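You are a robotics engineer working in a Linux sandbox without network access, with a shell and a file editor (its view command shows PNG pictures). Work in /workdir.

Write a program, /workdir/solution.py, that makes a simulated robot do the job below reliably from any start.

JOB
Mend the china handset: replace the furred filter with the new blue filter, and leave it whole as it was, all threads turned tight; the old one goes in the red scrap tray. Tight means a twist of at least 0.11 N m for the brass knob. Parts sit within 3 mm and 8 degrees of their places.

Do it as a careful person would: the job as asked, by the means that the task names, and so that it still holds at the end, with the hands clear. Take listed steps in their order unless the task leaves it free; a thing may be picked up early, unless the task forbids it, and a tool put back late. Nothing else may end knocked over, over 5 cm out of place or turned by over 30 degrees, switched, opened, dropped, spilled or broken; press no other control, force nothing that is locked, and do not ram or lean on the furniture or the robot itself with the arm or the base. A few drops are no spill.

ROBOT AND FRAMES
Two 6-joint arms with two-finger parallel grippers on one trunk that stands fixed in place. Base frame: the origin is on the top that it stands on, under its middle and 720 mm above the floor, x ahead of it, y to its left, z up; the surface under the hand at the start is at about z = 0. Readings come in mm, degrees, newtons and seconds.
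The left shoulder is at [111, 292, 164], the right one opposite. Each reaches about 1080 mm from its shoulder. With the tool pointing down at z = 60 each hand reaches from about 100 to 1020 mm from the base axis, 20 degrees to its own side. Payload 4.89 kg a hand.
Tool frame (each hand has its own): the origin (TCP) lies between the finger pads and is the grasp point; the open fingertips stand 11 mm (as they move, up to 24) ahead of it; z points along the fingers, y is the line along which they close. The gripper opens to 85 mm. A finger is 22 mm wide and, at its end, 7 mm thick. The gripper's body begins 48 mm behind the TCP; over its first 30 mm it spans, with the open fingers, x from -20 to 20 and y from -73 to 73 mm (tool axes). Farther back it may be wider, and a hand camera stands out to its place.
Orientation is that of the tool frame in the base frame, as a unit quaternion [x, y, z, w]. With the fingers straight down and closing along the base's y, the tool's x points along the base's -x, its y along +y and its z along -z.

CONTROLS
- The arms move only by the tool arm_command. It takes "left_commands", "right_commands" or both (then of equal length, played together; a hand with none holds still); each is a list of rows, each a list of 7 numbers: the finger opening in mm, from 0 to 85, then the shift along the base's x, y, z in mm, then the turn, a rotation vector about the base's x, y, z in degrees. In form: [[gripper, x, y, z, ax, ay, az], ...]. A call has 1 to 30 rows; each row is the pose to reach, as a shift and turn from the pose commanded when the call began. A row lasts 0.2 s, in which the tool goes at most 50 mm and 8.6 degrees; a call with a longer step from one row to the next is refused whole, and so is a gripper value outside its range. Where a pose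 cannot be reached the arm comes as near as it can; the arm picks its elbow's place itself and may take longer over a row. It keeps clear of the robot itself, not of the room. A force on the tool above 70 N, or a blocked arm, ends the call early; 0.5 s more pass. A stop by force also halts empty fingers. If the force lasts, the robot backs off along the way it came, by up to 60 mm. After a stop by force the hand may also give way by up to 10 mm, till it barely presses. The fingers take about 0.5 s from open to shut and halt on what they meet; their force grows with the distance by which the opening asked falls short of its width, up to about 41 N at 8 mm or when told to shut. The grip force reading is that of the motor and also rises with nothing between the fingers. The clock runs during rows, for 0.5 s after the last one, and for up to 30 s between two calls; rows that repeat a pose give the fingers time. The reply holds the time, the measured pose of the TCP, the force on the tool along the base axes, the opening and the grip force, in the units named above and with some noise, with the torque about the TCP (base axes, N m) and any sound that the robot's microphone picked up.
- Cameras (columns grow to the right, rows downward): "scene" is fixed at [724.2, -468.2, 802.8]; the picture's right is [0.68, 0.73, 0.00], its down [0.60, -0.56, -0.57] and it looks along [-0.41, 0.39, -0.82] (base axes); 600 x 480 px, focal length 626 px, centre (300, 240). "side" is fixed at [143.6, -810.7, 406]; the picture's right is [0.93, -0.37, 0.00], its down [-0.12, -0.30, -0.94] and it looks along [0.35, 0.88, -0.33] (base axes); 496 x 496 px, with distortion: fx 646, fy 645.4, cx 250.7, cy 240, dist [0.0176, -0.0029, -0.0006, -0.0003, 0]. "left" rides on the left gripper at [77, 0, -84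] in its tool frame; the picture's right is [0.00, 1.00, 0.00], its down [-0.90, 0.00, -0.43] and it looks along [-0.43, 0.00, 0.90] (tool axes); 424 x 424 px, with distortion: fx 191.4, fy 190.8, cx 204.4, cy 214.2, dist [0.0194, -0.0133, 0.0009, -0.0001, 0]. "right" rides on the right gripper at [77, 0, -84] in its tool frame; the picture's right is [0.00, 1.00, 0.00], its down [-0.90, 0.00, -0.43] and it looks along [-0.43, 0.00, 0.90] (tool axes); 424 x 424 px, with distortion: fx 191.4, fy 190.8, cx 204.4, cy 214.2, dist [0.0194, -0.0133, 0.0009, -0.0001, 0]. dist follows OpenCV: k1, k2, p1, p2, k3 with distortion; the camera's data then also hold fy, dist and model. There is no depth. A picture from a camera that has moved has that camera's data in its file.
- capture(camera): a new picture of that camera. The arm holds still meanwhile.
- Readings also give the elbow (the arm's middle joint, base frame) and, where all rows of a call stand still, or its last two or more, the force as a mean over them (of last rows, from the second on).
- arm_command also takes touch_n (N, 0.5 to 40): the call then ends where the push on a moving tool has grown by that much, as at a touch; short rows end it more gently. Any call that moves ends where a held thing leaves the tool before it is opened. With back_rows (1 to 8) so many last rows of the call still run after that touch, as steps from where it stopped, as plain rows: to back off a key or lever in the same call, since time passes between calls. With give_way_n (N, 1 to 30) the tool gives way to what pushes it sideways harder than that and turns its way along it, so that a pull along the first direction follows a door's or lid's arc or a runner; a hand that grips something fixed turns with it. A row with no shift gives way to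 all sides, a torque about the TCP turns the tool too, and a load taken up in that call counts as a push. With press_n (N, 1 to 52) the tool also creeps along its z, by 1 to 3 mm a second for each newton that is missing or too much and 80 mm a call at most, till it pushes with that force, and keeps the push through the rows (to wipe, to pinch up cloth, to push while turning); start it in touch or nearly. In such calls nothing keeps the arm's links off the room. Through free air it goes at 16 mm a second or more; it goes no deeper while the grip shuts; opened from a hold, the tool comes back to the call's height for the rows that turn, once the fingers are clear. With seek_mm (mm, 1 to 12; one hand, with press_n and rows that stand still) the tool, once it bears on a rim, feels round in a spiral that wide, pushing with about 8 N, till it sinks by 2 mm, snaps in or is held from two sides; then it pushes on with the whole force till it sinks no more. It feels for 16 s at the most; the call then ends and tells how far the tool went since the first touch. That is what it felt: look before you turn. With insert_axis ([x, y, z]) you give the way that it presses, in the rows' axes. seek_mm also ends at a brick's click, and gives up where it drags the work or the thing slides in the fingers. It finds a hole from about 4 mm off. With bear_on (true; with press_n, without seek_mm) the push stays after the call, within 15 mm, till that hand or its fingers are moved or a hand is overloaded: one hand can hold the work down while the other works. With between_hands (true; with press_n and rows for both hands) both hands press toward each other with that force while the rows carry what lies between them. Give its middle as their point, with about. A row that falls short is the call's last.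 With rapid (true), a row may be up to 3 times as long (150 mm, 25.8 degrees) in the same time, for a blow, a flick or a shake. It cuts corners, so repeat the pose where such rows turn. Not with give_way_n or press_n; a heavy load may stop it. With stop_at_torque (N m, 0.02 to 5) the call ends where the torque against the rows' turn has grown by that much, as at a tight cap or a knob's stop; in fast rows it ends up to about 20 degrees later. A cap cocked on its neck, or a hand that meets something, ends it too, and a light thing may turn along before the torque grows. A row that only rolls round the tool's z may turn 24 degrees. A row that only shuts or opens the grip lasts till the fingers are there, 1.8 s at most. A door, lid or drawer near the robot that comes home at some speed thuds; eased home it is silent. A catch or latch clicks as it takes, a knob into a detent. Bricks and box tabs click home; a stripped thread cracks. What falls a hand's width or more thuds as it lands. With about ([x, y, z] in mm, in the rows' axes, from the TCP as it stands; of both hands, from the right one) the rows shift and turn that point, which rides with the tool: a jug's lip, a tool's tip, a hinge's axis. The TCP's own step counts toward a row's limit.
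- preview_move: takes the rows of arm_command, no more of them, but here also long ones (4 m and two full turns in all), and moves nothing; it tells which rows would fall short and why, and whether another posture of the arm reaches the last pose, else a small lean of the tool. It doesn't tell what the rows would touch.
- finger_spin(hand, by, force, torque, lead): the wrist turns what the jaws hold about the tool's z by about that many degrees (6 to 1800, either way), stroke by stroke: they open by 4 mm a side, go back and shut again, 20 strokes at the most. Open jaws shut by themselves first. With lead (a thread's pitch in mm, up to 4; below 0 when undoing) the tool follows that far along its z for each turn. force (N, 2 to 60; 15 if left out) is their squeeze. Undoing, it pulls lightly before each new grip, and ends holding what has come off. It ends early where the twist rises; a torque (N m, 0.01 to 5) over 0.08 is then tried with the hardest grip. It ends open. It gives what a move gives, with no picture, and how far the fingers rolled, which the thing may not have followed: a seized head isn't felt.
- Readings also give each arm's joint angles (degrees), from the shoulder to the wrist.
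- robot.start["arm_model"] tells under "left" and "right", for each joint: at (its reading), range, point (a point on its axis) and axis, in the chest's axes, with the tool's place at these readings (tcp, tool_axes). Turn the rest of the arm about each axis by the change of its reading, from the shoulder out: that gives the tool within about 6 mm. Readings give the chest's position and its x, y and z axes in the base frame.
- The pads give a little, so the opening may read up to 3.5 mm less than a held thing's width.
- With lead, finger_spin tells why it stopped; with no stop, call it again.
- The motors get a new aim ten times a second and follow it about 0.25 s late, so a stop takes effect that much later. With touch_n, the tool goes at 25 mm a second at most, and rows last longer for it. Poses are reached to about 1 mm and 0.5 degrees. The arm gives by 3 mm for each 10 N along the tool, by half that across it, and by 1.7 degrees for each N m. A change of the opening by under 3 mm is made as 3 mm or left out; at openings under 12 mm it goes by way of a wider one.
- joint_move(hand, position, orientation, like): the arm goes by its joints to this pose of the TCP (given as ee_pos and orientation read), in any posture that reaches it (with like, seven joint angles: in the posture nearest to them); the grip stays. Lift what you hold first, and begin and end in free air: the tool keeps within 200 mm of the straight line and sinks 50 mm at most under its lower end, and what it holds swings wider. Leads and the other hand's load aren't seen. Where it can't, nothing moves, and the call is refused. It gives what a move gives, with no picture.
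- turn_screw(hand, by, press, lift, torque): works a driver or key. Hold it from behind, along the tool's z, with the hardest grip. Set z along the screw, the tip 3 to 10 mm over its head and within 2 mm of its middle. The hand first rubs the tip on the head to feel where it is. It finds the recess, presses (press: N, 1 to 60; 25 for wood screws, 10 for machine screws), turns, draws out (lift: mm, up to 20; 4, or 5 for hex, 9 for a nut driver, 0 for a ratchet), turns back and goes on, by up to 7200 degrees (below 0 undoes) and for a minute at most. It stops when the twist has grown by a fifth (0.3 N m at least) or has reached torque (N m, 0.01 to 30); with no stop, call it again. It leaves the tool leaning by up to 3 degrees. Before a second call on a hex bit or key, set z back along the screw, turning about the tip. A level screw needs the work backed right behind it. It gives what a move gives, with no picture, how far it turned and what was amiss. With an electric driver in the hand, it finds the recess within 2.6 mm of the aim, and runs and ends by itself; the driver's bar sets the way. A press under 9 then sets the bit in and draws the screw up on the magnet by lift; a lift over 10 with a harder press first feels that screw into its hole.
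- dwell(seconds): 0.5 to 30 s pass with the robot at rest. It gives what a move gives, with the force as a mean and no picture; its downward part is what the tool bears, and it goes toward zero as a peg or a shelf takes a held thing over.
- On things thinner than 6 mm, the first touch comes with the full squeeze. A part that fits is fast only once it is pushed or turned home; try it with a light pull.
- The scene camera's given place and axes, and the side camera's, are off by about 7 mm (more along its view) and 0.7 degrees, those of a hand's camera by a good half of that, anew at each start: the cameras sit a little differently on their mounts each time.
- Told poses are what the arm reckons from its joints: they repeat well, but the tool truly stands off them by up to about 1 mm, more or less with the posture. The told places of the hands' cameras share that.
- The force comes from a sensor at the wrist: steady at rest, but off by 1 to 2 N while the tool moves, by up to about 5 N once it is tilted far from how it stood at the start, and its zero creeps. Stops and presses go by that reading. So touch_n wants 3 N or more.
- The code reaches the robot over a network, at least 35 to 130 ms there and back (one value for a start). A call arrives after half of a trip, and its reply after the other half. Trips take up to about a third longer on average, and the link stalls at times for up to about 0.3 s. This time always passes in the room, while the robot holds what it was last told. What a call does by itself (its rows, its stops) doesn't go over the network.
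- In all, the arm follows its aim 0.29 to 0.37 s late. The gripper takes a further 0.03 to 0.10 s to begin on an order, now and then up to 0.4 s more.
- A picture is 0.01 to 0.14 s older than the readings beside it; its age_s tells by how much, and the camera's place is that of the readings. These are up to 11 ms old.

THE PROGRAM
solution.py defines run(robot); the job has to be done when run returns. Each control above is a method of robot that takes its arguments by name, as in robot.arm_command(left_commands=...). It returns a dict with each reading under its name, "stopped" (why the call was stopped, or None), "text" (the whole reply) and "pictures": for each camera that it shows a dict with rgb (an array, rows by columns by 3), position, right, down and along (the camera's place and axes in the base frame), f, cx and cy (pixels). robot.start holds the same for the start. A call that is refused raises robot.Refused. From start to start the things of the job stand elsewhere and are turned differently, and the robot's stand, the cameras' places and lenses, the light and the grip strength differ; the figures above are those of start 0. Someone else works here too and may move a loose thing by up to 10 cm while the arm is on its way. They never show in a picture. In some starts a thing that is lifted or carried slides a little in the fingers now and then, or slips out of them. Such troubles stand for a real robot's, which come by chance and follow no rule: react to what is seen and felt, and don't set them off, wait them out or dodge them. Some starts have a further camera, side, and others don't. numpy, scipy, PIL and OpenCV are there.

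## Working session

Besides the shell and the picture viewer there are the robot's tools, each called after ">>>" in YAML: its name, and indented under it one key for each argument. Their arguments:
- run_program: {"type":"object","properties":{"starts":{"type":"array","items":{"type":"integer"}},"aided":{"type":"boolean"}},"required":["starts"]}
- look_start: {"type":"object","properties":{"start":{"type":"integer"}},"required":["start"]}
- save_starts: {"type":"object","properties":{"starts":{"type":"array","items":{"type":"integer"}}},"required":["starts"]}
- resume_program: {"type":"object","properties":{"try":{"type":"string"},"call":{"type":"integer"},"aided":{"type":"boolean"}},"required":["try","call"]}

Start 0 reads:
time: 0.0
left_ee_pos: [505.2, 451.7, 322.6]
left_orientation: [0.0, 1.0, 0.0, 0.0]
left_contact_force: [-0.1, 0.3, 0.2]
left_torque: [-0.06, -0.01, 0.01]
left_gripper_width: 85.1
left_grasp_force: 0.1
left_joint angles: [-21.6, -8.9, 0.0, 101.8, 92.9, 90.0, -21.6]
left_elbow: [1.0, 389.1, 584.2]
right_ee_pos: [556.3, -72.4, 378.7]
right_orientation: [0.0, 1.0, 0.0, 0.0]
right_contact_force: [0.0, 0.0, -0.1]
right_torque: [0.01, 0.0, 0.0]
right_gripper_width: 85.1
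right_grasp_force: 0.1
right_joint angles: [22.2, 13.8, 0.0, 69.8, 83.6, 90.0, 22.2]
right_elbow: [151.0, -375.0, 577.0]
chest position: [0.0, -0.1, 164.0]
chest axes: [[1.0, 0.0, 0.0], [0.0, 1.0, 0.0], [0.0, 0.0, 1.0]]
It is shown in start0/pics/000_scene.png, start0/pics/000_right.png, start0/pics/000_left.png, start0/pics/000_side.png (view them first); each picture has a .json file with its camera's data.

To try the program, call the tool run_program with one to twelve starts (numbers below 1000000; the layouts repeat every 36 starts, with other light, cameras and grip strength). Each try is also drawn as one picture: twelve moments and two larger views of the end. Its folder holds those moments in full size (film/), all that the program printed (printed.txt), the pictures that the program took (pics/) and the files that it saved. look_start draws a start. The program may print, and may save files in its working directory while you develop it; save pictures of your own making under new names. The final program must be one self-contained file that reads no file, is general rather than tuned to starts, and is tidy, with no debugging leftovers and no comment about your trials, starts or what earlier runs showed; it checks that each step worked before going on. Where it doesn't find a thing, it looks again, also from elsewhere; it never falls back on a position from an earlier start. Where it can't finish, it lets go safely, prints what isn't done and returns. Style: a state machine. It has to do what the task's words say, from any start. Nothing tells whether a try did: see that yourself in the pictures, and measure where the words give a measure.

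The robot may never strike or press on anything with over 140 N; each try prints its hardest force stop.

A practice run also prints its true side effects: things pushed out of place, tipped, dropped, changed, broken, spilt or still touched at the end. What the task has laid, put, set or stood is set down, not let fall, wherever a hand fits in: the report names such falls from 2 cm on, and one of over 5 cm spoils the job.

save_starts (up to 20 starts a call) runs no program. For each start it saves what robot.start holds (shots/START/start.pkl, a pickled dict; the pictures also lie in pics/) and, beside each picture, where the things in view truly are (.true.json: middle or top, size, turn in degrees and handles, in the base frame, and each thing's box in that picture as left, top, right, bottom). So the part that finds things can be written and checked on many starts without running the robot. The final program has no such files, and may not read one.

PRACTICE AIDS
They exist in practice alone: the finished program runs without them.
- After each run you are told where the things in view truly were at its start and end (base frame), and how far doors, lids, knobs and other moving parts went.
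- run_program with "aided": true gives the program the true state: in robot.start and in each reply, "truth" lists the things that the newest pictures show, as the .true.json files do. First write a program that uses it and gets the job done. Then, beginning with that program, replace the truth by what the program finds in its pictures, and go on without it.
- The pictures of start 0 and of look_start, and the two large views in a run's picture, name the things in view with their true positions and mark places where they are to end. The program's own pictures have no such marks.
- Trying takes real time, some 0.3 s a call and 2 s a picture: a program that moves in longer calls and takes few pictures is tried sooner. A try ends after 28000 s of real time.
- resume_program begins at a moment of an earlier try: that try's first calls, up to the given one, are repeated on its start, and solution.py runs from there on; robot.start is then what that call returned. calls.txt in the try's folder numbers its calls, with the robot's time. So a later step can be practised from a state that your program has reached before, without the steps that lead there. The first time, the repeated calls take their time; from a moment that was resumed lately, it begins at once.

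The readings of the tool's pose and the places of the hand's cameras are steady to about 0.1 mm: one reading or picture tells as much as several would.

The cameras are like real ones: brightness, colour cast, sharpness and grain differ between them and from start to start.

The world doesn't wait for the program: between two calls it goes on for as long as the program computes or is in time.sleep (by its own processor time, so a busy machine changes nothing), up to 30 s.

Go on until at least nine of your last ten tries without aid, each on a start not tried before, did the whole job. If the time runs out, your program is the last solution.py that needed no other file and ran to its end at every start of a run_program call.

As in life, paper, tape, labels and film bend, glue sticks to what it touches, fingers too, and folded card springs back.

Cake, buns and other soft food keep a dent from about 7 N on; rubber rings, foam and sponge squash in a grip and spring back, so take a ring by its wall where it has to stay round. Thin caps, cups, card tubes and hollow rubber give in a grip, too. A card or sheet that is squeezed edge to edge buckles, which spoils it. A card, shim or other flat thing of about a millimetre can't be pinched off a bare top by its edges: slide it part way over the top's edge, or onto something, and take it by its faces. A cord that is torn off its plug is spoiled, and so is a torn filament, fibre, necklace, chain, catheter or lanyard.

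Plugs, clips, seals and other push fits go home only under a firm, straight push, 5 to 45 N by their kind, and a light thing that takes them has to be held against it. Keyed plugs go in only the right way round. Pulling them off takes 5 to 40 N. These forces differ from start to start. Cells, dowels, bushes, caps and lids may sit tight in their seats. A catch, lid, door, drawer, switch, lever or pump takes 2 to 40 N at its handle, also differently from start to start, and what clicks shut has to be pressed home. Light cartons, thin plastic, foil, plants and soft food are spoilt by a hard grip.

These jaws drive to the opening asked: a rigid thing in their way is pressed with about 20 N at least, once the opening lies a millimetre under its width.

```bash
cd /workdir; ls -laR . | head -50; for f in start0/pics/*.json; do echo $f; cat $f; echo; done; nproc; python3 -V; pip list 2>/dev/null
```

```text
.:
total 16
drwxr-xr-x  4 agent agent 4096 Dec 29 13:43 .
drwxr-xr-x 22 root  root  4096 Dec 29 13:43 ..
drwxr-xr-x  2 agent agent 4096 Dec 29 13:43 pics
drwxr-xr-x  3 agent agent 4096 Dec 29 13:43 start0

./pics:
total 8
drwxr-xr-x 2 agent agent 4096 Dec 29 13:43 .
drwxr-xr-x 4 agent agent 4096 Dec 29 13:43 ..

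./start0:
total 12
drwxr-xr-x 3 agent agent 4096 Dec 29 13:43 .
drwxr-xr-x 4 agent agent 4096 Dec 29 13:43 ..
drwxr-xr-x 2 agent agent 4096 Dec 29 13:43 pics

./start0/pics:
total 1372
drwxr-xr-x 2 agent agent   4096 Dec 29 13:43 .
drwxr-xr-x 3 agent agent   4096 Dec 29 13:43 ..
-rw-r--r-- 1 agent agent    269 Jan  1  1970 000_left.json
-rw-r--r-- 1 agent agent 268434 Jan  1  1970 000_left.png
-rw-r--r-- 1 agent agent    269 Jan  1  1970 000_right.json
-rw-r--r-- 1 agent agent 255374 Jan  1  1970 000_right.png
-rw-r--r-- 1 agent agent    191 Jan  1  1970 000_scene.json
-rw-r--r-- 1 agent agent 440866 Jan  1  1970 000_scene.png
-rw-r--r-- 1 agent agent    276 Jan  1  1970 000_side.json
-rw-r--r-- 1 agent agent 409180 Jan  1  1970 000_side.png
start0/pics/000_left.json
{"position": [428.0, 452.2, 406.4], "right": [0.0, 1.0, -0.0007], "down": [0.9022, 0.0003, 0.4314], "along": [0.4314, -0.0007, -0.9022], "f": 191.4, "cx": 204.4, "cy": 214.2, "fy": 190.8, "dist": [0.0194, -0.0133, 0.0009, -0.0001, 0], "model": "radial", "age_s": 0.128}
start0/pics/000_right.json
{"position": [479.7, -72.4, 463.6], "right": [-0.0007, 1.0, -0.0], "down": [0.9023, 0.0007, 0.4311], "along": [0.4311, 0.0002, -0.9023], "f": 191.4, "cx": 204.4, "cy": 214.2, "fy": 190.8, "dist": [0.0194, -0.0133, 0.0009, -0.0001, 0], "model": "radial", "age_s": 0.108}
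start0/pics/000_scene.json
{"position": [724.2, -468.2, 802.8], "right": [0.6841, 0.7294, 0.0], "down": [0.6, -0.5627, -0.5687], "along": [-0.4148, 0.389, -0.8225], "f": 625.7, "cx": 300.0, "cy": 240.0, "age_s": 0.111}
start0/pics/000_side.json
{"position": [143.6, -810.7, 406.0], "right": [0.9288, -0.3707, 0.0], "down": [-0.1215, -0.3044, -0.9448], "along": [0.3502, 0.8775, -0.3277], "f": 646.0, "cx": 250.7, "cy": 240.0, "fy": 645.4, "dist": [0.0176, -0.0029, -0.0006, -0.0003, 0], "model": "radial", "age_s": 0.136}
2
Python 3.13.15
```

View /workdir/start0/pics/000_scene.png

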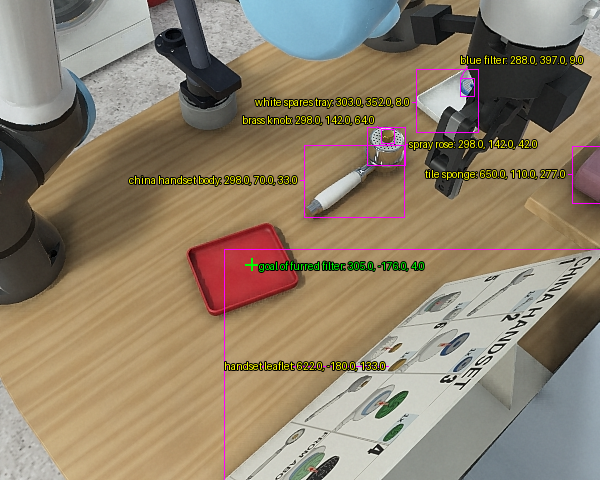

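View /workdir/start0/pics/000_right.png

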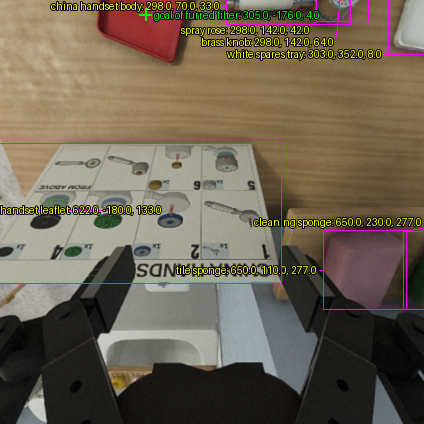

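View /workdir/start0/pics/000_left.png

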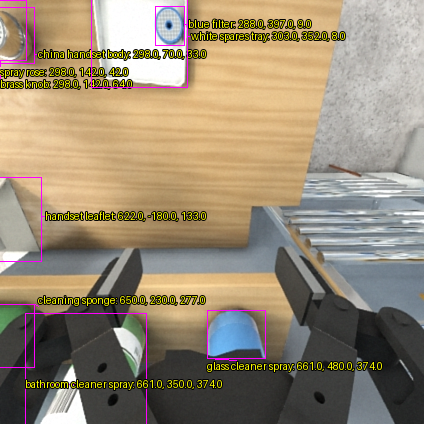

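View /workdir/start0/pics/000_side.png

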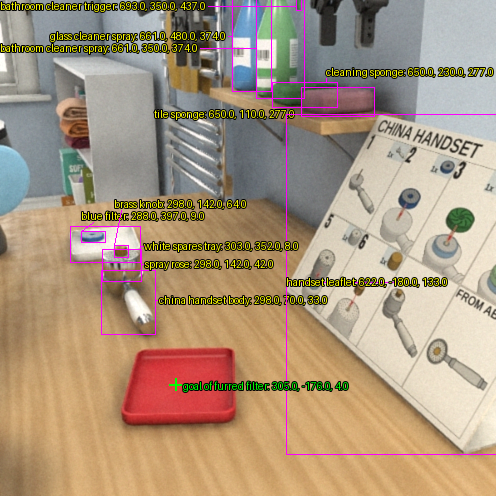

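>>> save_starts:
  starts: [0,1,2,3,4,5,6,7,8,9,10,11,12,13,14,15,16,17,18,19]

```text
shots/0: start.pkl, pics/000_scene.true.json, pics/000_right.true.json, pics/000_left.true.json, pics/000_side.true.json
shots/1: start.pkl, pics/000_scene.true.json, pics/000_right.true.json, pics/000_left.true.json, pics/000_side.true.json
shots/2: start.pkl, pics/000_scene.true.json, pics/000_right.true.json, pics/000_left.true.json, pics/000_side.true.json
shots/3: start.pkl, pics/000_scene.true.json, pics/000_right.true.json, pics/000_left.true.json, pics/000_side.true.json
shots/4: start.pkl, pics/000_scene.true.json, pics/000_right.true.json, pics/000_left.true.json, pics/000_side.true.json
shots/5: start.pkl, pics/000_scene.true.json, pics/000_right.true.json, pics/000_left.true.json, pics/000_side.true.json
shots/6: start.pkl, pics/000_scene.true.json, pics/000_right.true.json, pics/000_left.true.json, pics/000_side.true.json
shots/7: start.pkl, pics/000_scene.true.json, pics/000_right.true.json, pics/000_left.true.json, pics/000_side.true.json
shots/8: start.pkl, pics/000_scene.true.json, pics/000_right.true.json, pics/000_left.true.json, pics/000_side.true.json
shots/9: start.pkl, pics/000_scene.true.json, pics/000_right.true.json, pics/000_left.true.json, pics/000_side.true.json
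shots/10: start.pkl, pics/000_scene.true.json, pics/000_right.true.json, pics/000_left.true.json, pics/000_side.true.json
shots/11: start.pkl, pics/000_scene.true.json, pics/000_right.true.json, pics/000_left.true.json, pics/000_side.true.json
shots/12: start.pkl, pics/000_scene.true.json, pics/000_right.true.json, pics/000_left.true.json, pics/000_side.true.json
shots/13: start.pkl, pics/000_scene.true.json, pics/000_right.true.json, pics/000_left.true.json, pics/000_side.true.json
shots/14: start.pkl, pics/000_scene.true.json, pics/000_right.true.json, pics/000_left.true.json, pics/000_side.true.json
shots/15: start.pkl, pics/000_scene.true.json, pics/000_right.true.json, pics/000_left.true.json, pics/000_side.true.json
shots/16: start.pkl, pics/000_scene.true.json, pics/000_right.true.json, pics/000_left.true.json, pics/000_side.true.json
shots/17: start.pkl, pics/000_scene.true.json, pics/000_right.true.json, pics/000_left.true.json, pics/000_side.true.json
shots/18: start.pkl, pics/000_scene.true.json, pics/000_right.true.json, pics/000_left.true.json, pics/000_side.true.json
shots/19: start.pkl, pics/000_scene.true.json, pics/000_right.true.json, pics/000_left.true.json, pics/000_side.true.json
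```

>>> save_starts:
  starts: [20,21,22,23,24,25,26,27,28,29,30,31,32,33,34,35]

```text
shots/20: start.pkl, pics/000_scene.true.json, pics/000_right.true.json, pics/000_left.true.json, pics/000_side.true.json
shots/21: start.pkl, pics/000_scene.true.json, pics/000_right.true.json, pics/000_left.true.json, pics/000_side.true.json
shots/22: start.pkl, pics/000_scene.true.json, pics/000_right.true.json, pics/000_left.true.json, pics/000_side.true.json
shots/23: start.pkl, pics/000_scene.true.json, pics/000_right.true.json, pics/000_left.true.json, pics/000_side.true.json
shots/24: start.pkl, pics/000_scene.true.json, pics/000_right.true.json, pics/000_left.true.json, pics/000_side.true.json
shots/25: start.pkl, pics/000_scene.true.json, pics/000_right.true.json, pics/000_left.true.json, pics/000_side.true.json
shots/26: start.pkl, pics/000_scene.true.json, pics/000_right.true.json, pics/000_left.true.json, pics/000_side.true.json
shots/27: start.pkl, pics/000_scene.true.json, pics/000_right.true.json, pics/000_left.true.json, pics/000_side.true.json
shots/28: start.pkl, pics/000_scene.true.json, pics/000_right.true.json, pics/000_left.true.json, pics/000_side.true.json
shots/29: start.pkl, pics/000_scene.true.json, pics/000_right.true.json, pics/000_left.true.json, pics/000_side.true.json
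shots/30: start.pkl, pics/000_scene.true.json, pics/000_right.true.json, pics/000_left.true.json, pics/000_side.true.json
shots/31: start.pkl, pics/000_scene.true.json, pics/000_right.true.json, pics/000_left.true.json, pics/000_side.true.json
shots/32: start.pkl, pics/000_scene.true.json, pics/000_right.true.json, pics/000_left.true.json, pics/000_side.true.json
shots/33: start.pkl, pics/000_scene.true.json, pics/000_right.true.json, pics/000_left.true.json, pics/000_side.true.json
shots/34: start.pkl, pics/000_scene.true.json, pics/000_right.true.json, pics/000_left.true.json, pics/000_side.true.json
shots/35: start.pkl, pics/000_scene.true.json, pics/000_right.true.json, pics/000_left.true.json, pics/000_side.true.json
```

```bash
cd /workdir; ls -la shots/0 shots/0/pics; cat shots/0/pics/000_scene.true.json; echo; cat shots/0/pics/000_side.true.json; python3 -c "
import pickle
d=pickle.load(open('shots/0/start.pkl','rb'))
for k,v in d.items():
    if k=='pictures':
        for c,p in v.items(): print(c,{a:(b if a!='rgb' else b.shape) for a,b in p.items()})
    else: print(k,repr(v))
import numpy,scipy,cv2,PIL
print(numpy.__version__,scipy.__version__,cv2.__version__,PIL.__version__)
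"
```

```text
shots/0:
total 2636
drwxr-xr-x  3 agent agent    4096 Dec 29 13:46 .
drwxr-xr-x 38 agent agent    4096 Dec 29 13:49 ..
drwxr-xr-x  2 agent agent    4096 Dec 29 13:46 pics
-rw-r--r--  1 agent agent 2686075 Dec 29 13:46 start.pkl

shots/0/pics:
total 1380
drwxr-xr-x 2 agent agent   4096 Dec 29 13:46 .
drwxr-xr-x 3 agent agent   4096 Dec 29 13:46 ..
-rw-r--r-- 1 agent agent    269 Jan  1  1970 000_left.json
-rw-r--r-- 1 agent agent 263840 Jan  1  1970 000_left.png
-rw-r--r-- 1 agent agent   2088 Jan  1  1970 000_left.true.json
-rw-r--r-- 1 agent agent    269 Jan  1  1970 000_right.json
-rw-r--r-- 1 agent agent 254422 Jan  1  1970 000_right.png
-rw-r--r-- 1 agent agent   2045 Jan  1  1970 000_right.true.json
-rw-r--r-- 1 agent agent    191 Jan  1  1970 000_scene.json
-rw-r--r-- 1 agent agent 437815 Jan  1  1970 000_scene.png
-rw-r--r-- 1 agent agent   2046 Jan  1  1970 000_scene.true.json
-rw-r--r-- 1 agent agent    276 Jan  1  1970 000_side.json
-rw-r--r-- 1 agent agent 408151 Jan  1  1970 000_side.png
-rw-r--r-- 1 agent agent   2158 Jan  1  1970 000_side.true.json
{"time_s": 0.0, "things": [{"name": "china handset body", "centre": [298.0, 70.0, 33.0], "size": [208.0, 65.0, 66.0], "yaw": -90.0, "tilt": 0, "foot_top_z": [0.0, 66.0], "box": [304, 145, 404, 217]}, {"name": "blue filter", "centre": [288.0, 397.0, 9.0], "size": [44.0, 44.0, 9.0], "yaw": 180.0, "tilt": 0, "foot_top_z": [4.0, 13.0], "box": [460, 78, 474, 96]}, {"name": "spray rose", "centre": [298.0, 142.0, 42.0], "size": [58.0, 58.0, 31.0], "yaw": -90.0, "tilt": 0, "foot_top_z": [26.0, 57.0], "box": [367, 127, 405, 165]}, {"name": "brass knob", "centre": [298.0, 142.0, 64.0], "size": [20.0, 20.0, 14.0], "yaw": -90.0, "tilt": 0, "foot_top_z": [57.0, 72.0], "box": [381, 129, 394, 143]}, {"name": "scrap",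 "top": [305.0, -176.0, 4.0], "size": [134.0, 114.0], "yaw": -110.0}, {"name": "glass cleaner spray", "centre": [661.0, 480.0, 374.0], "size": [102.0, 58.0, 228.0], "yaw": -180.0, "tilt": 0, "foot_top_z": [260.0, 488.0]}, {"name": "bathroom cleaner spray", "centre": [661.0, 350.0, 374.0], "size": [102.0, 58.0, 228.0], "yaw": -180.0, "tilt": 0, "foot_top_z": [260.0, 488.0]}, {"name": "tile sponge", "centre": [650.0, 110.0, 277.0], "corners": [[695.0, 143.0, 277.0], [601.0, 137.0, 277.0], [605.0, 77.0, 277.0], [699.0, 84.0, 277.0]], "top_z": 294.0, "box": [572, 146, 600, 203]}, {"name": "bathroom cleaner trigger", "centre": [693.0, 350.0, 437.0], "handles": [[696.0, 350.0, 428.0]], "moves": "turns", "axis": [0.0, 1.0, 0.0], "pivot": [690.0, 350.0, 463.0], "now": -0.0, "shut_open": [0.0, 22.0]}, {"name": "cleaning sponge", "centre": [650.0, 230.0, 277.0], "corners": [[697.0, 260.0, 277.0], [603.0, 260.0, 277.0], [603.0, 200.0, 277.0], [697.0, 200.0, 277.0]], "top_z": 294.0}, {"name": "handset leaflet", "centre": [622.0, -180.0, 133.0], "size": [420.0, 193.0, 265.0], "yaw": -90.0, "tilt": 0, "foot_top_z": [0.0, 265.0], "box": [224, 249, 600, 480]}, {"name": "white spares tray", "centre": [303.0, 352.0, 8.0], "size": [140.0, 120.0, 16.0], "yaw": -95.0, "tilt": 0, "foot_top_z": [0.0, 16.0], "box": [416, 69, 478, 132]}]}
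{"time_s": 0.0, "things": [{"name": "china handset body", "centre": [298.0, 70.0, 33.0], "size": [208.0, 65.0, 66.0], "yaw": -90.0, "tilt": 0, "foot_top_z": [0.0, 66.0], "box": [101, 270, 155, 334]}, {"name": "blue filter", "centre": [288.0, 397.0, 9.0], "size": [44.0, 44.0, 9.0], "yaw": 180.0, "tilt": 0, "foot_top_z": [4.0, 13.0], "box": [81, 231, 105, 242]}, {"name": "spray rose", "centre": [298.0, 142.0, 42.0], "size": [58.0, 58.0, 31.0], "yaw": -90.0, "tilt": 0, "foot_top_z": [26.0, 57.0], "box": [102, 249, 141, 281]}, {"name": "brass knob", "centre": [298.0, 142.0, 64.0], "size": [20.0, 20.0, 14.0], "yaw": -90.0, "tilt": 0, "foot_top_z": [57.0, 72.0], "box": [114, 245, 128, 257]}, {"name": "scrap", "top": [305.0, -176.0, 4.0], "size": [134.0, 114.0], "yaw": -110.0}, {"name": "glass cleaner spray", "centre": [661.0, 480.0, 374.0], "size": [102.0, 58.0, 228.0], "yaw": -180.0, "tilt": 0, "foot_top_z": [260.0, 488.0], "box": [232, -19, 271, 91]}, {"name": "bathroom cleaner spray", "centre": [661.0, 350.0, 374.0], "size": [102.0, 58.0, 228.0], "yaw": -180.0, "tilt": 0, "foot_top_z": [260.0, 488.0], "box": [256, -19, 304, 98]}, {"name": "tile sponge", "centre": [650.0, 110.0, 277.0], "corners": [[695.0, 143.0, 277.0], [601.0, 137.0, 277.0], [605.0, 77.0, 277.0], [699.0, 84.0, 277.0]], "top_z": 294.0, "box": [301, 87, 374, 116]}, {"name": "bathroom cleaner trigger", "centre": [693.0, 350.0, 437.0], "handles": [[696.0, 350.0, 428.0]], "moves": "turns", "axis": [0.0, 1.0, 0.0], "pivot": [690.0, 350.0, 463.0], "now": -0.0, "shut_open": [0.0, 22.0], "box": [296, -16, 301, 10]}, {"name": "cleaning sponge", "centre": [650.0, 230.0, 277.0], "corners": [[697.0, 260.0, 277.0], [603.0, 260.0, 277.0], [603.0, 200.0, 277.0], [697.0, 200.0, 277.0]], "top_z": 294.0, "box": [272, 82, 337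, 107]}, {"name": "handset leaflet", "centre": [622.0, -180.0, 133.0], "size": [420.0, 193.0, 265.0], "yaw": -90.0, "tilt": 0, "foot_top_z": [0.0, 265.0], "box": [286, 114, 510, 454]}, {"name": "white spares tray", "centre": [303.0, 352.0, 8.0], "size": [140.0, 120.0, 16.0], "yaw": -95.0, "tilt": 0, "foot_top_z": [0.0, 16.0], "box": [70, 226, 140, 262]}]}stopped None
text 'time: 0.0\nleft_ee_pos: [505.2, 451.7, 322.6]\nleft_orientation: [0.0, 1.0, 0.0, 0.0]\nleft_contact_force: [-0.1, 0.3, 0.2]\nleft_torque: [-0.06, -0.01, 0.01]\nleft_gripper_width: 85.1\nleft_grasp_force: 0.1\nleft_joint angles: [-21.6, -8.9, 0.0, 101.8, 92.9, 90.0, -21.6]\nleft_elbow: [1.0, 389.1, 584.2]\nright_ee_pos: [556.3, -72.4, 378.7]\nright_orientation: [0.0, 1.0, 0.0, 0.0]\nright_contact_force: [0.0, 0.0, -0.1]\nright_torque: [0.01, 0.0, 0.0]\nright_gripper_width: 85.1\nright_grasp_force: 0.1\nright_joint angles: [22.2, 13.8, 0.0, 69.8, 83.6, 90.0, 22.2]\nright_elbow: [151.0, -375.0, 577.0]\nchest position: [0.0, -0.1, 164.0]\nchest axes: [[1.0, 0.0, 0.0], [0.0, 1.0, 0.0], [0.0, 0.0, 1.0]]'
time 0.0
left_ee_pos [505.2, 451.7, 322.6]
left_orientation [0.0, 1.0, 0.0, 0.0]
left_contact_force [-0.1, 0.3, 0.2]
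left_torque [-0.06, -0.01, 0.01]
left_gripper_width 85.1
left_grasp_force 0.1
left_joint angles [-21.6, -8.9, 0.0, 101.8, 92.9, 90.0, -21.6]
left_elbow [1.0, 389.1, 584.2]
right_ee_pos [556.3, -72.4, 378.7]
right_orientation [0.0, 1.0, 0.0, 0.0]
right_contact_force [0.0, 0.0, -0.1]
right_torque [0.01, 0.0, 0.0]
right_gripper_width 85.1
right_grasp_force 0.1
right_joint angles [22.2, 13.8, 0.0, 69.8, 83.6, 90.0, 22.2]
right_elbow [151.0, -375.0, 577.0]
chest position [0.0, -0.1, 164.0]
chest axes [[1.0, 0.0, 0.0], [0.0, 1.0, 0.0], [0.0, 0.0, 1.0]]
scene {'position': array([ 724.2, -468.2,  802.8]), 'right': array([0.6841, 0.7294, 0.    ]), 'down': array([ 0.6   , -0.5627, -0.5687]), 'along': array([-0.4148,  0.389 , -0.8225]), 'f': 625.7, 'cx': 300.0, 'cy': 240.0, 'age_s': 0.111, 'rgb': (480, 600, 3)}
right {'position': array([479.7, -72.4, 463.6]), 'right': array([-7.e-04,  1.e+00, -0.e+00]), 'down': array([9.023e-01, 7.000e-04, 4.311e-01]), 'along': array([ 4.311e-01,  2.000e-04, -9.023e-01]), 'f': 191.4, 'cx': 204.4, 'cy': 214.2, 'fy': 190.8, 'dist': array([ 0.0194, -0.0133,  0.0009, -0.0001,  0.    ]), 'model': 'radial', 'age_s': 0.108, 'rgb': (424, 424, 3)}
left {'position': array([428. , 452.2, 406.4]), 'right': array([ 0.e+00,  1.e+00, -7.e-04]), 'down': array([9.022e-01, 3.000e-04, 4.314e-01]), 'along': array([ 4.314e-01, -7.000e-04, -9.022e-01]), 'f': 191.4, 'cx': 204.4, 'cy': 214.2, 'fy': 190.8, 'dist': array([ 0.0194, -0.0133,  0.0009, -0.0001,  0.    ]), 'model': 'radial', 'age_s': 0.128, 'rgb': (424, 424, 3)}
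side {'position': array([ 143.6, -810.7,  406. ]), 'right': array([ 0.9288, -0.3707,  0.    ]), 'down': array([-0.1215, -0.3044, -0.9448]), 'along': array([ 0.3502,  0.8775, -0.3277]), 'f': 646.0, 'cx': 250.7, 'cy': 240.0, 'fy': 645.4, 'dist': array([ 0.0176, -0.0029, -0.0006, -0.0003,  0.    ]), 'model': 'radial', 'age_s': 0.136, 'rgb': (496, 496, 3)}
arm_model {'left': {'at': [-21.56, -8.92, 0.01, 101.76, 92.86, 89.95, -21.58], 'range': [[-170.0, 170.0], [-95.0, 112.0], [0.0, 0.0], [2.0, 164.0], [-66.0, 273.0], [-170.0, 170.0], [-175.0, 175.0]], 'point': [[60.0, 420.0, 0.0], [110.7, 291.7, 0.0], [110.7, 291.7, 0.0], [1.3, 389.3, 419.9], [365.4, 533.1, 400.5], [412.1, 415.0, 400.5], [505.1, 451.7, 300.5]], 'axis': [[0.0, 0.0, -1.0], [-0.3674, 0.9301, 0.0], [0.0, 0.0, 0.0], [-0.3674, 0.9301, 0.0], [0.3674, -0.9301, 0.0], [0.9301, 0.3674, 0.0004], [-0.0006, 0.0006, 1.0]], 'slides': [False, False, False, False, False, False, False], 'tcp': [505.2, 451.6, 158.5], 'tool_axes': [[-1.0, 0.0004, -0.0006], [0.0004, 1.0, -0.0006], [0.0006, -0.0006, -1.0]]}, 'right': {'at': [22.24, 13.76, 0.0, 69.83, 83.61, 90.01, 22.25], 'range': [[-170.0, 170.0], [-95.0, 112.0], [0.0, 0.0], [2.0, 164.0], [-66.0, 273.0], [-170.0, 170.0], [-175.0, 175.0]], 'point': [[60.0, -420.0, 0.0], [7.8, -292.3, 0.0], [7.8, -292.3, 0.0], [150.9, -375.2, 412.8], [511.5, -227.8, 456.6], [463.4, -110.2, 456.6], [556.0, -72.4, 356.6]], 'axis': [[0.0, 0.0, 1.0], [-0.3785, 0.9256, 0.0], [0.0, 0.0, 0.0], [-0.3785, 0.9256, 0.0], [0.3785, -0.9256, 0.0], [-0.9256, -0.3785, -0.0004], [0.0004, 0.0, -1.0]], 'slides': [False, False, False, False, False, False, False], 'tcp': [556.1, -72.4, 214.6], 'tool_axes': [[-1.0, 0.0, -0.0004], [0.0, 1.0, 0.0], [0.0004, 0.0, -1.0]]}}
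2.3.5 1.16.1 4.12.0 12.3.0
```

```bash
cd /workdir; cat > ov.py <<'E'
import json,pickle,glob,numpy as np
from PIL import Image, ImageDraw
names=set()
for s in range(36):
    d=pickle.load(open(f'shots/{s}/start.pkl','rb'))
    T={}
    for f in glob.glob(f'shots/{s}/pics/*.true.json'):
        for t in json.load(open(f))['things']: T[t['name']]=t
    names|=set(T)
    def g(n):
        t=T.get(n)
        if not t: return 'None'
        return f"{[int(x) for x in t.get('centre',t.get('top'))]} {[int(x) for x in t['size']]} y{int(t['yaw'])}"
    print(s,list(d['pictures']),d['left_ee_pos'],d['right_ee_pos'],d['chest position'])
    for n in ['china handset body','spray rose','brass knob','blue filter','white spares tray','scrap','handset leaflet']:
        print('    ',n,g(n))
print(names)
for cam in ['scene']:
  for k in range(3):
    W=Image.new('RGB',(2400,1440))
    for i in range(12):
        s=k*12+i
        im=Image.open(f'shots/{s}/pics/000_{cam}.png'); ImageDraw.Draw(im).text((5,5),str(s),fill='red')
        W.paste(im,((i%4)*600,(i//4)*480))
    W.save(f'pics/ov_{cam}{k}.png')
E
python3 ov.py
```

```text
0 ['scene', 'right', 'left', 'side'] [505.2, 451.7, 322.6] [556.3, -72.4, 378.7] [0.0, -0.1, 164.0]
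     china handset body [298, 70, 33] [208, 65, 66] y-90
     spray rose [298, 142, 42] [58, 58, 31] y-90
     brass knob [298, 142, 64] [20, 20, 14] y-90
     blue filter [288, 397, 9] [44, 44, 9] y180
     white spares tray [303, 352, 8] [140, 120, 16] y-95
     scrap [305, -176, 4] [134, 114] y-110
     handset leaflet [622, -180, 133] [420, 193, 265] y-90
1 ['scene', 'right', 'left', 'side'] [543.5, 140.1, 325.0] [510.2, -234.2, 361.8] [-0.0, -0.1, 164.0]
     china handset body [298, -30, 33] [208, 65, 66] y-90
     spray rose [298, 42, 42] [58, 58, 31] y-90
     brass knob [298, 42, 64] [20, 20, 14] y-90
     blue filter [345, 311, 9] [44, 44, 9] y169
     white spares tray [355, 273, 8] [140, 120, 16] y-99
     scrap [332, -274, 4] [134, 114] y-94
     handset leaflet [602, -348, 133] [420, 193, 265] y-88
2 ['scene', 'right', 'left', 'side'] [555.0, 83.6, 335.7] [612.3, -473.5, 367.3] [0.1, 0.1, 164.0]
     china handset body [248, -80, 33] [208, 65, 66] y-90
     spray rose [248, -8, 42] [58, 58, 31] y-90
     brass knob [248, -8, 64] [20, 20, 14] y-90
     blue filter [234, 224, 9] [44, 44, 9] y36
     white spares tray None
     scrap [236, -361, 4] [134, 114] y-81
     handset leaflet [527, -405, 133] [420, 193, 265] y-79
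3 ['scene', 'right', 'left', 'side'] [561.0, -1.2, 318.8] [542.7, -559.8, 347.4] [0.0, 0.2, 164.0]
     china handset body [248, -80, 33] [208, 65, 66] y-90
     spray rose [248, -8, 42] [58, 58, 31] y-90
     brass knob [248, -8, 64] [20, 20, 14] y-90
     blue filter [195, 229, 5] [44, 44, 9] y-123
     white spares tray [307, 190, 8] [140, 120, 16] y-93
     scrap [268, -396, 4] [134, 114] y-53
     handset leaflet [528, -367, 133] [420, 193, 265] y-100
4 ['scene', 'right', 'left', 'side'] [384.6, -54.3, 374.0] [409.7, -482.7, 367.4] [-0.1, 0.1, 164.0]
     china handset body [198, -130, 33] [208, 65, 66] y-90
     spray rose [198, -58, 42] [58, 58, 31] y-90
     brass knob [198, -58, 64] [20, 20, 14] y-90
     blue filter [146, 157, 5] [44, 44, 9] y165
     white spares tray [255, 135, 8] [140, 120, 16] y-90
     scrap [248, -433, 4] [134, 114] y-97
     handset leaflet [485, -403, 133] [420, 193, 265] y-88
5 ['scene', 'right', 'left', 'side'] [458.5, 123.3, 384.8] [543.6, -256.2, 294.2] [-0.0, -0.0, 163.8]
     china handset body [298, -30, 33] [208, 65, 66] y-90
     spray rose [298, 42, 42] [58, 58, 31] y-90
     brass knob [298, 42, 64] [20, 20, 14] y-90
     blue filter [308, 228, 9] [44, 44, 9] y55
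     white spares tray [341, 231, 8] [140, 120, 16] y-101
     scrap [335, -312, 4] [134, 114] y-103
     handset leaflet [578, -342, 133] [420, 193, 265] y-99
6 ['scene', 'right', 'left', 'side'] [520.7, 209.7, 292.4] [511.5, -230.8, 364.6] [-0.1, -0.0, 164.1]
     china handset body [298, -30, 33] [208, 65, 66] y-90
     spray rose [298, 42, 42] [58, 58, 31] y-90
     brass knob [298, 42, 64] [20, 20, 14] y-90
     blue filter [330, 230, 9] [44, 44, 9] y-147
     white spares tray [320, 262, 8] [140, 120, 16] y-84
     scrap [324, -268, 4] [134, 114] y-89
     handset leaflet [608, -329, 133] [420, 193, 265] y-89
7 ['scene', 'right', 'left', 'side'] [381.2, -73.2, 396.2] [424.8, -545.5, 398.4] [-0.0, 0.2, 163.9]
     china handset body [198, -130, 33] [208, 65, 66] y-90
     spray rose [198, -58, 42] [58, 58, 31] y-90
     brass knob [198, -58, 64] [20, 20, 14] y-90
     blue filter [199, 194, 9] [44, 44, 9] y-114
     white spares tray None
     scrap [209, -424, 4] [134, 114] y-111
     handset leaflet [484, -413, 133] [420, 193, 265] y-84
8 ['scene', 'right', 'left', 'side'] [547.1, 122.5, 314.5] [573.9, -327.7, 398.3] [0.0, -0.0, 164.2]
     china handset body [298, -30, 33] [208, 65, 66] y-90
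     spray rose [298, 42, 42] [58, 58, 31] y-90
     brass knob [298, 42, 64] [20, 20, 14] y-90
     blue filter [289, 289, 9] [44, 44, 9] y10
     white spares tray [313, 297, 8] [140, 120, 16] y-88
     scrap [354, -312, 4] [134, 114] y-105
     handset leaflet [591, -305, 133] [420, 193, 265] y-96
9 ['scene', 'right', 'left', 'side'] [454.3, 138.5, 393.7] [509.3, -234.4, 380.1] [0.0, 0.1, 164.0]
     china handset body [298, -30, 33] [208, 65, 66] y-90
     spray rose [298, 42, 42] [58, 58, 31] y-90
     brass knob [298, 42, 64] [20, 20, 14] y-90
     blue filter [347, 266, 9] [44, 44, 9] y8
     white spares tray [346, 222, 8] [140, 120, 16] y-82
     scrap [292, -322, 4] [134, 114] y-115
     handset leaflet [581, -309, 133] [420, 193, 265] y-100
10 ['scene', 'right', 'left', 'side'] [386.5, -32.7, 311.5] [395.8, -496.0, 318.0] [0.1, 0.1, 164.0]
     china handset body [198, -130, 33] [208, 65, 66] y-90
     spray rose [198, -58, 42] [58, 58, 31] y-90
     brass knob [198, -58, 64] [20, 20, 14] y-90
     blue filter [191, 155, 9] [44, 44, 9] y-75
     white spares tray [191, 172, 8] [140, 120, 16] y-83
     scrap [192, -369, 4] [134, 114] y-84
     handset leaflet [476, -419, 133] [420, 193, 265] y-83
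11 ['scene', 'right', 'left', 'side'] [552.6, 96.2, 336.2] [575.6, -517.2, 294.4] [-0.0, -0.1, 164.1]
     china handset body [248, -80, 33] [208, 65, 66] y-90
     spray rose [248, -8, 42] [58, 58, 31] y-90
     brass knob [248, -8, 64] [20, 20, 14] y-90
     blue filter [287, 211, 9] [44, 44, 9] y28
     white spares tray [300, 258, 8] [140, 120, 16] y-80
     scrap [305, -351, 4] [134, 114] y-76
     handset leaflet [531, -398, 133] [420, 193, 265] y-81
12 ['scene', 'right', 'left', 'side'] [549.5, 114.1, 308.7] [563.9, -268.5, 358.2] [0.0, 0.1, 164.1]
     china handset body [298, -30, 33] [208, 65, 66] y-90
     spray rose [298, 42, 42] [58, 58, 31] y-90
     brass knob [298, 42, 64] [20, 20, 14] y-90
     blue filter [285, 256, 9] [44, 44, 9] y119
     white spares tray [313, 272, 8] [140, 120, 16] y-72
     scrap [357, -304, 4] [134, 114] y-79
     handset leaflet [576, -357, 133] [420, 193, 265] y-91
13 ['scene', 'right', 'left', 'side'] [560.9, -16.2, 344.6] [451.9, -485.5, 351.1] [0.1, 0.2, 163.9]
     china handset body [198, -130, 33] [208, 65, 66] y-90
     spray rose [198, -58, 42] [58, 58, 31] y-90
     brass knob [198, -58, 64] [20, 20, 14] y-90
     blue filter [145, 162, 5] [44, 44, 9] y-125
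     white spares tray None
     scrap [200, -366, 4] [134, 114] y-95
     handset leaflet [493, -385, 133] [420, 193, 265] y-83
14 ['scene', 'right', 'left', 'side'] [463.3, 103.8, 393.0] [482.6, -286.1, 392.3] [-0.2, -0.2, 163.9]
     china handset body [298, -30, 33] [208, 65, 66] y-90
     spray rose [298, 42, 42] [58, 58, 31] y-90
     brass knob [298, 42, 64] [20, 20, 14] y-90
     blue filter [290, 256, 9] [44, 44, 9] y157
     white spares tray [321, 212, 8] [140, 120, 16] y-91
     scrap [334, -339, 4] [134, 114] y-124
     handset leaflet [580, -334, 133] [420, 193, 265] y-96
15 ['scene', 'right', 'left', 'side'] [460.5, 116.5, 376.3] [501.2, -252.1, 366.3] [-0.1, -0.1, 164.0]
     china handset body [298, -30, 33] [208, 65, 66] y-90
     spray rose [298, 42, 42] [58, 58, 31] y-90
     brass knob [298, 42, 64] [20, 20, 14] y-90
     blue filter [338, 228, 9] [44, 44, 9] y28
     white spares tray [341, 237, 8] [140, 120, 16] y-106
     scrap [355, -356, 4] [134, 114] y-97
     handset leaflet [595, -320, 133] [420, 193, 265] y-95
16 ['scene', 'right', 'left', 'side'] [560.8, -12.8, 321.9] [438.6, -458.1, 342.9] [-0.1, 0.1, 163.9]
     china handset body [198, -130, 33] [208, 65, 66] y-90
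     spray rose [198, -58, 42] [58, 58, 31] y-90
     brass knob [198, -58, 64] [20, 20, 14] y-90
     blue filter [201, 188, 9] [44, 44, 9] y-140
     white spares tray None
     scrap [239, -424, 4] [134, 114] y-121
     handset leaflet [495, -423, 133] [420, 193, 265] y-89
17 ['scene', 'right', 'left', 'side'] [474.3, 21.8, 397.7] [560.8, -569.5, 337.8] [0.1, 0.1, 164.0]
     china handset body [248, -80, 33] [208, 65, 66] y-90
     spray rose [248, -8, 42] [58, 58, 31] y-90
     brass knob [248, -8, 64] [20, 20, 14] y-90
     blue filter [243, 188, 9] [44, 44, 9] y-53
     white spares tray None
     scrap [274, -370, 4] [134, 114] y-64
     handset leaflet [526, -381, 133] [420, 193, 265] y-82
18 ['scene', 'right', 'left', 'side'] [546.4, 127.6, 326.1] [498.5, -257.0, 341.8] [-0.1, -0.1, 163.8]
     china handset body [298, -30, 33] [208, 65, 66] y-90
     spray rose [298, 42, 42] [58, 58, 31] y-90
     brass knob [298, 42, 64] [20, 20, 14] y-90
     blue filter [340, 265, 9] [44, 44, 9] y-50
     white spares tray [348, 284, 8] [140, 120, 16] y-94
     scrap [305, -344, 4] [134, 114] y-122
     handset leaflet [587, -280, 133] [420, 193, 265] y-98
19 ['scene', 'right', 'left', 'side'] [550.2, 109.1, 306.3] [544.0, -384.4, 328.4] [-0.1, 0.1, 164.0]
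     china handset body [248, -80, 33] [208, 65, 66] y-90
     spray rose [248, -8, 42] [58, 58, 31] y-90
     brass knob [248, -8, 64] [20, 20, 14] y-90
     blue filter [189, 159, 5] [44, 44, 9] y174
     white spares tray [307, 229, 8] [140, 120, 16] y-108
     scrap [281, -319, 4] [134, 114] y-90
     handset leaflet [526, -383, 133] [420, 193, 265] y-93
20 ['scene', 'right', 'left', 'side'] [473.7, 29.4, 384.2] [521.4, -460.8, 367.8] [-0.1, 0.1, 163.9]
     china handset body [248, -80, 33] [208, 65, 66] y-90
     spray rose [248, -8, 42] [58, 58, 31] y-90
     brass knob [248, -8, 64] [20, 20, 14] y-90
     blue filter [198, 237, 5] [44, 44, 9] y119
     white spares tray None
     scrap [248, -398, 4] [134, 114] y-79
     handset leaflet [519, -382, 133] [420, 193, 265] y-99
21 ['scene', 'right', 'left', 'side'] [386.0, -46.0, 309.4] [437.9, -508.8, 385.0] [0.0, -0.1, 164.0]
     china handset body [198, -130, 33] [208, 65, 66] y-90
     spray rose [198, -58, 42] [58, 58, 31] y-90
     brass knob [198, -58, 64] [20, 20, 14] y-90
     blue filter [206, 154, 9] [44, 44, 9] y-166
     white spares tray [200, 112, 8] [140, 120, 16] y-84
     scrap [235, -409, 4] [134, 114] y-113
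     handset leaflet [490, -392, 133] [420, 193, 265] y-83
22 ['scene', 'right', 'left', 'side'] [530.3, 183.8, 358.3] [483.5, -285.4, 343.0] [-0.2, 0.1, 163.9]
     china handset body [298, -30, 33] [208, 65, 66] y-90
     spray rose [298, 42, 42] [58, 58, 31] y-90
     brass knob [298, 42, 64] [20, 20, 14] y-90
     blue filter [251, 282, 5] [44, 44, 9] y144
     white spares tray [357, 206, 8] [140, 120, 16] y-84
     scrap [287, -277, 4] [134, 114] y-110
     handset leaflet [579, -325, 133] [420, 193, 265] y-100
23 ['scene', 'right', 'left', 'side'] [384.1, -59.5, 345.2] [516.6, -556.5, 368.9] [0.1, 0.1, 163.8]
     china handset body [198, -130, 33] [208, 65, 66] y-90
     spray rose [198, -58, 42] [58, 58, 31] y-90
     brass knob [198, -58, 64] [20, 20, 14] y-90
     blue filter [148, 148, 5] [44, 44, 9] y143
     white spares tray [257, 191, 8] [140, 120, 16] y-91
     scrap [209, -444, 4] [134, 114] y-84
     handset leaflet [486, -402, 133] [420, 193, 265] y-81
24 ['scene', 'right', 'left', 'side'] [473.8, -33.5, 303.0] [491.9, -627.2, 350.7] [0.0, 0.2, 163.9]
     china handset body [198, -130, 33] [208, 65, 66] y-90
     spray rose [198, -58, 42] [58, 58, 31] y-90
     brass knob [198, -58, 64] [20, 20, 14] y-90
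     blue filter [222, 152, 9] [44, 44, 9] y158
     white spares tray [258, 158, 8] [140, 120, 16] y-60
     scrap [224, -381, 4] [134, 114] y-82
     handset leaflet [489, -390, 133] [420, 193, 265] y-82
25 ['scene', 'right', 'left', 'side'] [554.1, 88.9, 376.0] [589.9, -458.3, 394.1] [-0.0, -0.1, 163.9]
     china handset body [248, -80, 33] [208, 65, 66] y-90
     spray rose [248, -8, 42] [58, 58, 31] y-90
     brass knob [248, -8, 64] [20, 20, 14] y-90
     blue filter [263, 262, 9] [44, 44, 9] y101
     white spares tray None
     scrap [266, -378, 4] [134, 114] y-127
     handset leaflet [541, -406, 133] [420, 193, 265] y-94
26 ['scene', 'right', 'left', 'side'] [537.8, 160.2, 337.3] [474.0, -299.7, 340.1] [-0.1, 0.0, 164.0]
     china handset body [298, -30, 33] [208, 65, 66] y-90
     spray rose [298, 42, 42] [58, 58, 31] y-90
     brass knob [298, 42, 64] [20, 20, 14] y-90
     blue filter [307, 319, 9] [44, 44, 9] y-8
     white spares tray [317, 283, 8] [140, 120, 16] y-83
     scrap [309, -268, 4] [134, 114] y-92
     handset leaflet [602, -334, 133] [420, 193, 265] y-94
27 ['scene', 'right', 'left', 'side'] [528.0, 190.1, 344.7] [570.9, -286.1, 324.3] [-0.1, 0.1, 163.9]
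     china handset body [298, -30, 33] [208, 65, 66] y-90
     spray rose [298, 42, 42] [58, 58, 31] y-90
     brass knob [298, 42, 64] [20, 20, 14] y-90
     blue filter [322, 292, 9] [44, 44, 9] y-54
     white spares tray [301, 264, 8] [140, 120, 16] y-115
     scrap [284, -358, 4] [134, 114] y-117
     handset leaflet [578, -319, 133] [420, 193, 265] y-100
28 ['scene', 'right', 'left', 'side'] [558.2, 57.0, 359.6] [477.6, -376.2, 300.1] [0.1, -0.0, 164.1]
     china handset body [248, -80, 33] [208, 65, 66] y-90
     spray rose [248, -8, 42] [58, 58, 31] y-90
     brass knob [248, -8, 64] [20, 20, 14] y-90
     blue filter [199, 178, 5] [44, 44, 9] y165
     white spares tray None
     scrap [253, -397, 4] [134, 114] y-106
     handset leaflet [529, -384, 133] [420, 193, 265] y-85
29 ['scene', 'right', 'left', 'side'] [557.4, -63.0, 317.9] [498.7, -626.4, 292.1] [0.1, -0.1, 164.0]
     china handset body [198, -130, 33] [208, 65, 66] y-90
     spray rose [198, -58, 42] [58, 58, 31] y-90
     brass knob [198, -58, 64] [20, 20, 14] y-90
     blue filter [187, 144, 9] [44, 44, 9] y61
     white spares tray None
     scrap [235, -449, 4] [134, 114] y-82
     handset leaflet [497, -417, 133] [420, 193, 265] y-83
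30 ['scene', 'right', 'left', 'side'] [387.5, -28.4, 339.9] [391.8, -557.8, 365.5] [0.2, -0.0, 164.0]
     china handset body [198, -130, 33] [208, 65, 66] y-90
     spray rose [198, -58, 42] [58, 58, 31] y-90
     brass knob [198, -58, 64] [20, 20, 14] y-90
     blue filter [215, 206, 9] [44, 44, 9] y-147
     white spares tray [244, 195, 8] [140, 120, 16] y-118
     scrap [220, -389, 4] [134, 114] y-110
     handset leaflet [484, -393, 133] [420, 193, 265] y-80
31 ['scene', 'right', 'left', 'side'] [537.6, 158.8, 372.7] [482.2, -288.5, 369.8] [0.0, 0.1, 164.0]
     china handset body [298, -30, 33] [208, 65, 66] y-90
     spray rose [298, 42, 42] [58, 58, 31] y-90
     brass knob [298, 42, 64] [20, 20, 14] y-90
     blue filter [301, 237, 9] [44, 44, 9] y-28
     white spares tray [298, 225, 8] [140, 120, 16] y-62
     scrap [313, -287, 4] [134, 114] y-99
     handset leaflet [604, -360, 133] [420, 193, 265] y-88
32 ['scene', 'right', 'left', 'side'] [561.0, 5.3, 342.4] [485.8, -411.1, 311.5] [-0.1, 0.1, 164.0]
     china handset body [248, -80, 33] [208, 65, 66] y-90
     spray rose [248, -8, 42] [58, 58, 31] y-90
     brass knob [248, -8, 64] [20, 20, 14] y-90
     blue filter [298, 264, 9] [44, 44, 9] y-64
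     white spares tray None
     scrap [252, -383, 4] [134, 114] y-92
     handset leaflet [551, -371, 133] [420, 193, 265] y-90
33 ['scene', 'right', 'left', 'side'] [384.7, -54.3, 316.1] [418.4, -464.5, 388.7] [-0.1, 0.2, 164.1]
     china handset body [198, -130, 33] [208, 65, 66] y-90
     spray rose [198, -58, 42] [58, 58, 31] y-90
     brass knob [198, -58, 64] [20, 20, 14] y-90
     blue filter [238, 147, 9] [44, 44, 9] y160
     white spares tray [256, 184, 8] [140, 120, 16] y-124
     scrap [200, -398, 4] [134, 114] y-87
     handset leaflet [476, -417, 133] [420, 193, 265] y-99
34 ['scene', 'right', 'left', 'side'] [388.1, -15.3, 353.6] [380.8, -469.0, 347.7] [0.1, 0.0, 164.1]
     china handset body [198, -130, 33] [208, 65, 66] y-90
     spray rose [198, -58, 42] [58, 58, 31] y-90
     brass knob [198, -58, 64] [20, 20, 14] y-90
     blue filter [242, 188, 9] [44, 44, 9] y176
     white spares tray [250, 147, 8] [140, 120, 16] y-82
     scrap [242, -436, 4] [134, 114] y-120
     handset leaflet [474, -400, 133] [420, 193, 265] y-99
35 ['scene', 'right', 'left', 'side'] [524.9, 198.9, 373.3] [511.8, -229.8, 391.2] [-0.1, 0.1, 164.0]
     china handset body [298, -30, 33] [208, 65, 66] y-90
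     spray rose [298, 42, 42] [58, 58, 31] y-90
     brass knob [298, 42, 64] [20, 20, 14] y-90
     blue filter [353, 213, 9] [44, 44, 9] y-174
     white spares tray [350, 243, 8] [140, 120, 16] y-108
     scrap [356, -312, 4] [134, 114] y-92
     handset leaflet [593, -345, 133] [420, 193, 265] y-94
{'tile sponge', 'white spares tray', 'china handset body', 'bathroom cleaner trigger', 'handset leaflet', 'scrap', 'red scrap tray', 'brass knob', 'cold tap tray', 'blue filter', 'diverter collar', 'glass cleaner spray', 'spray rose', 'cleaning sponge', 'glass cleaner trigger', 'bell shroud', 'bathroom cleaner spray'}
```

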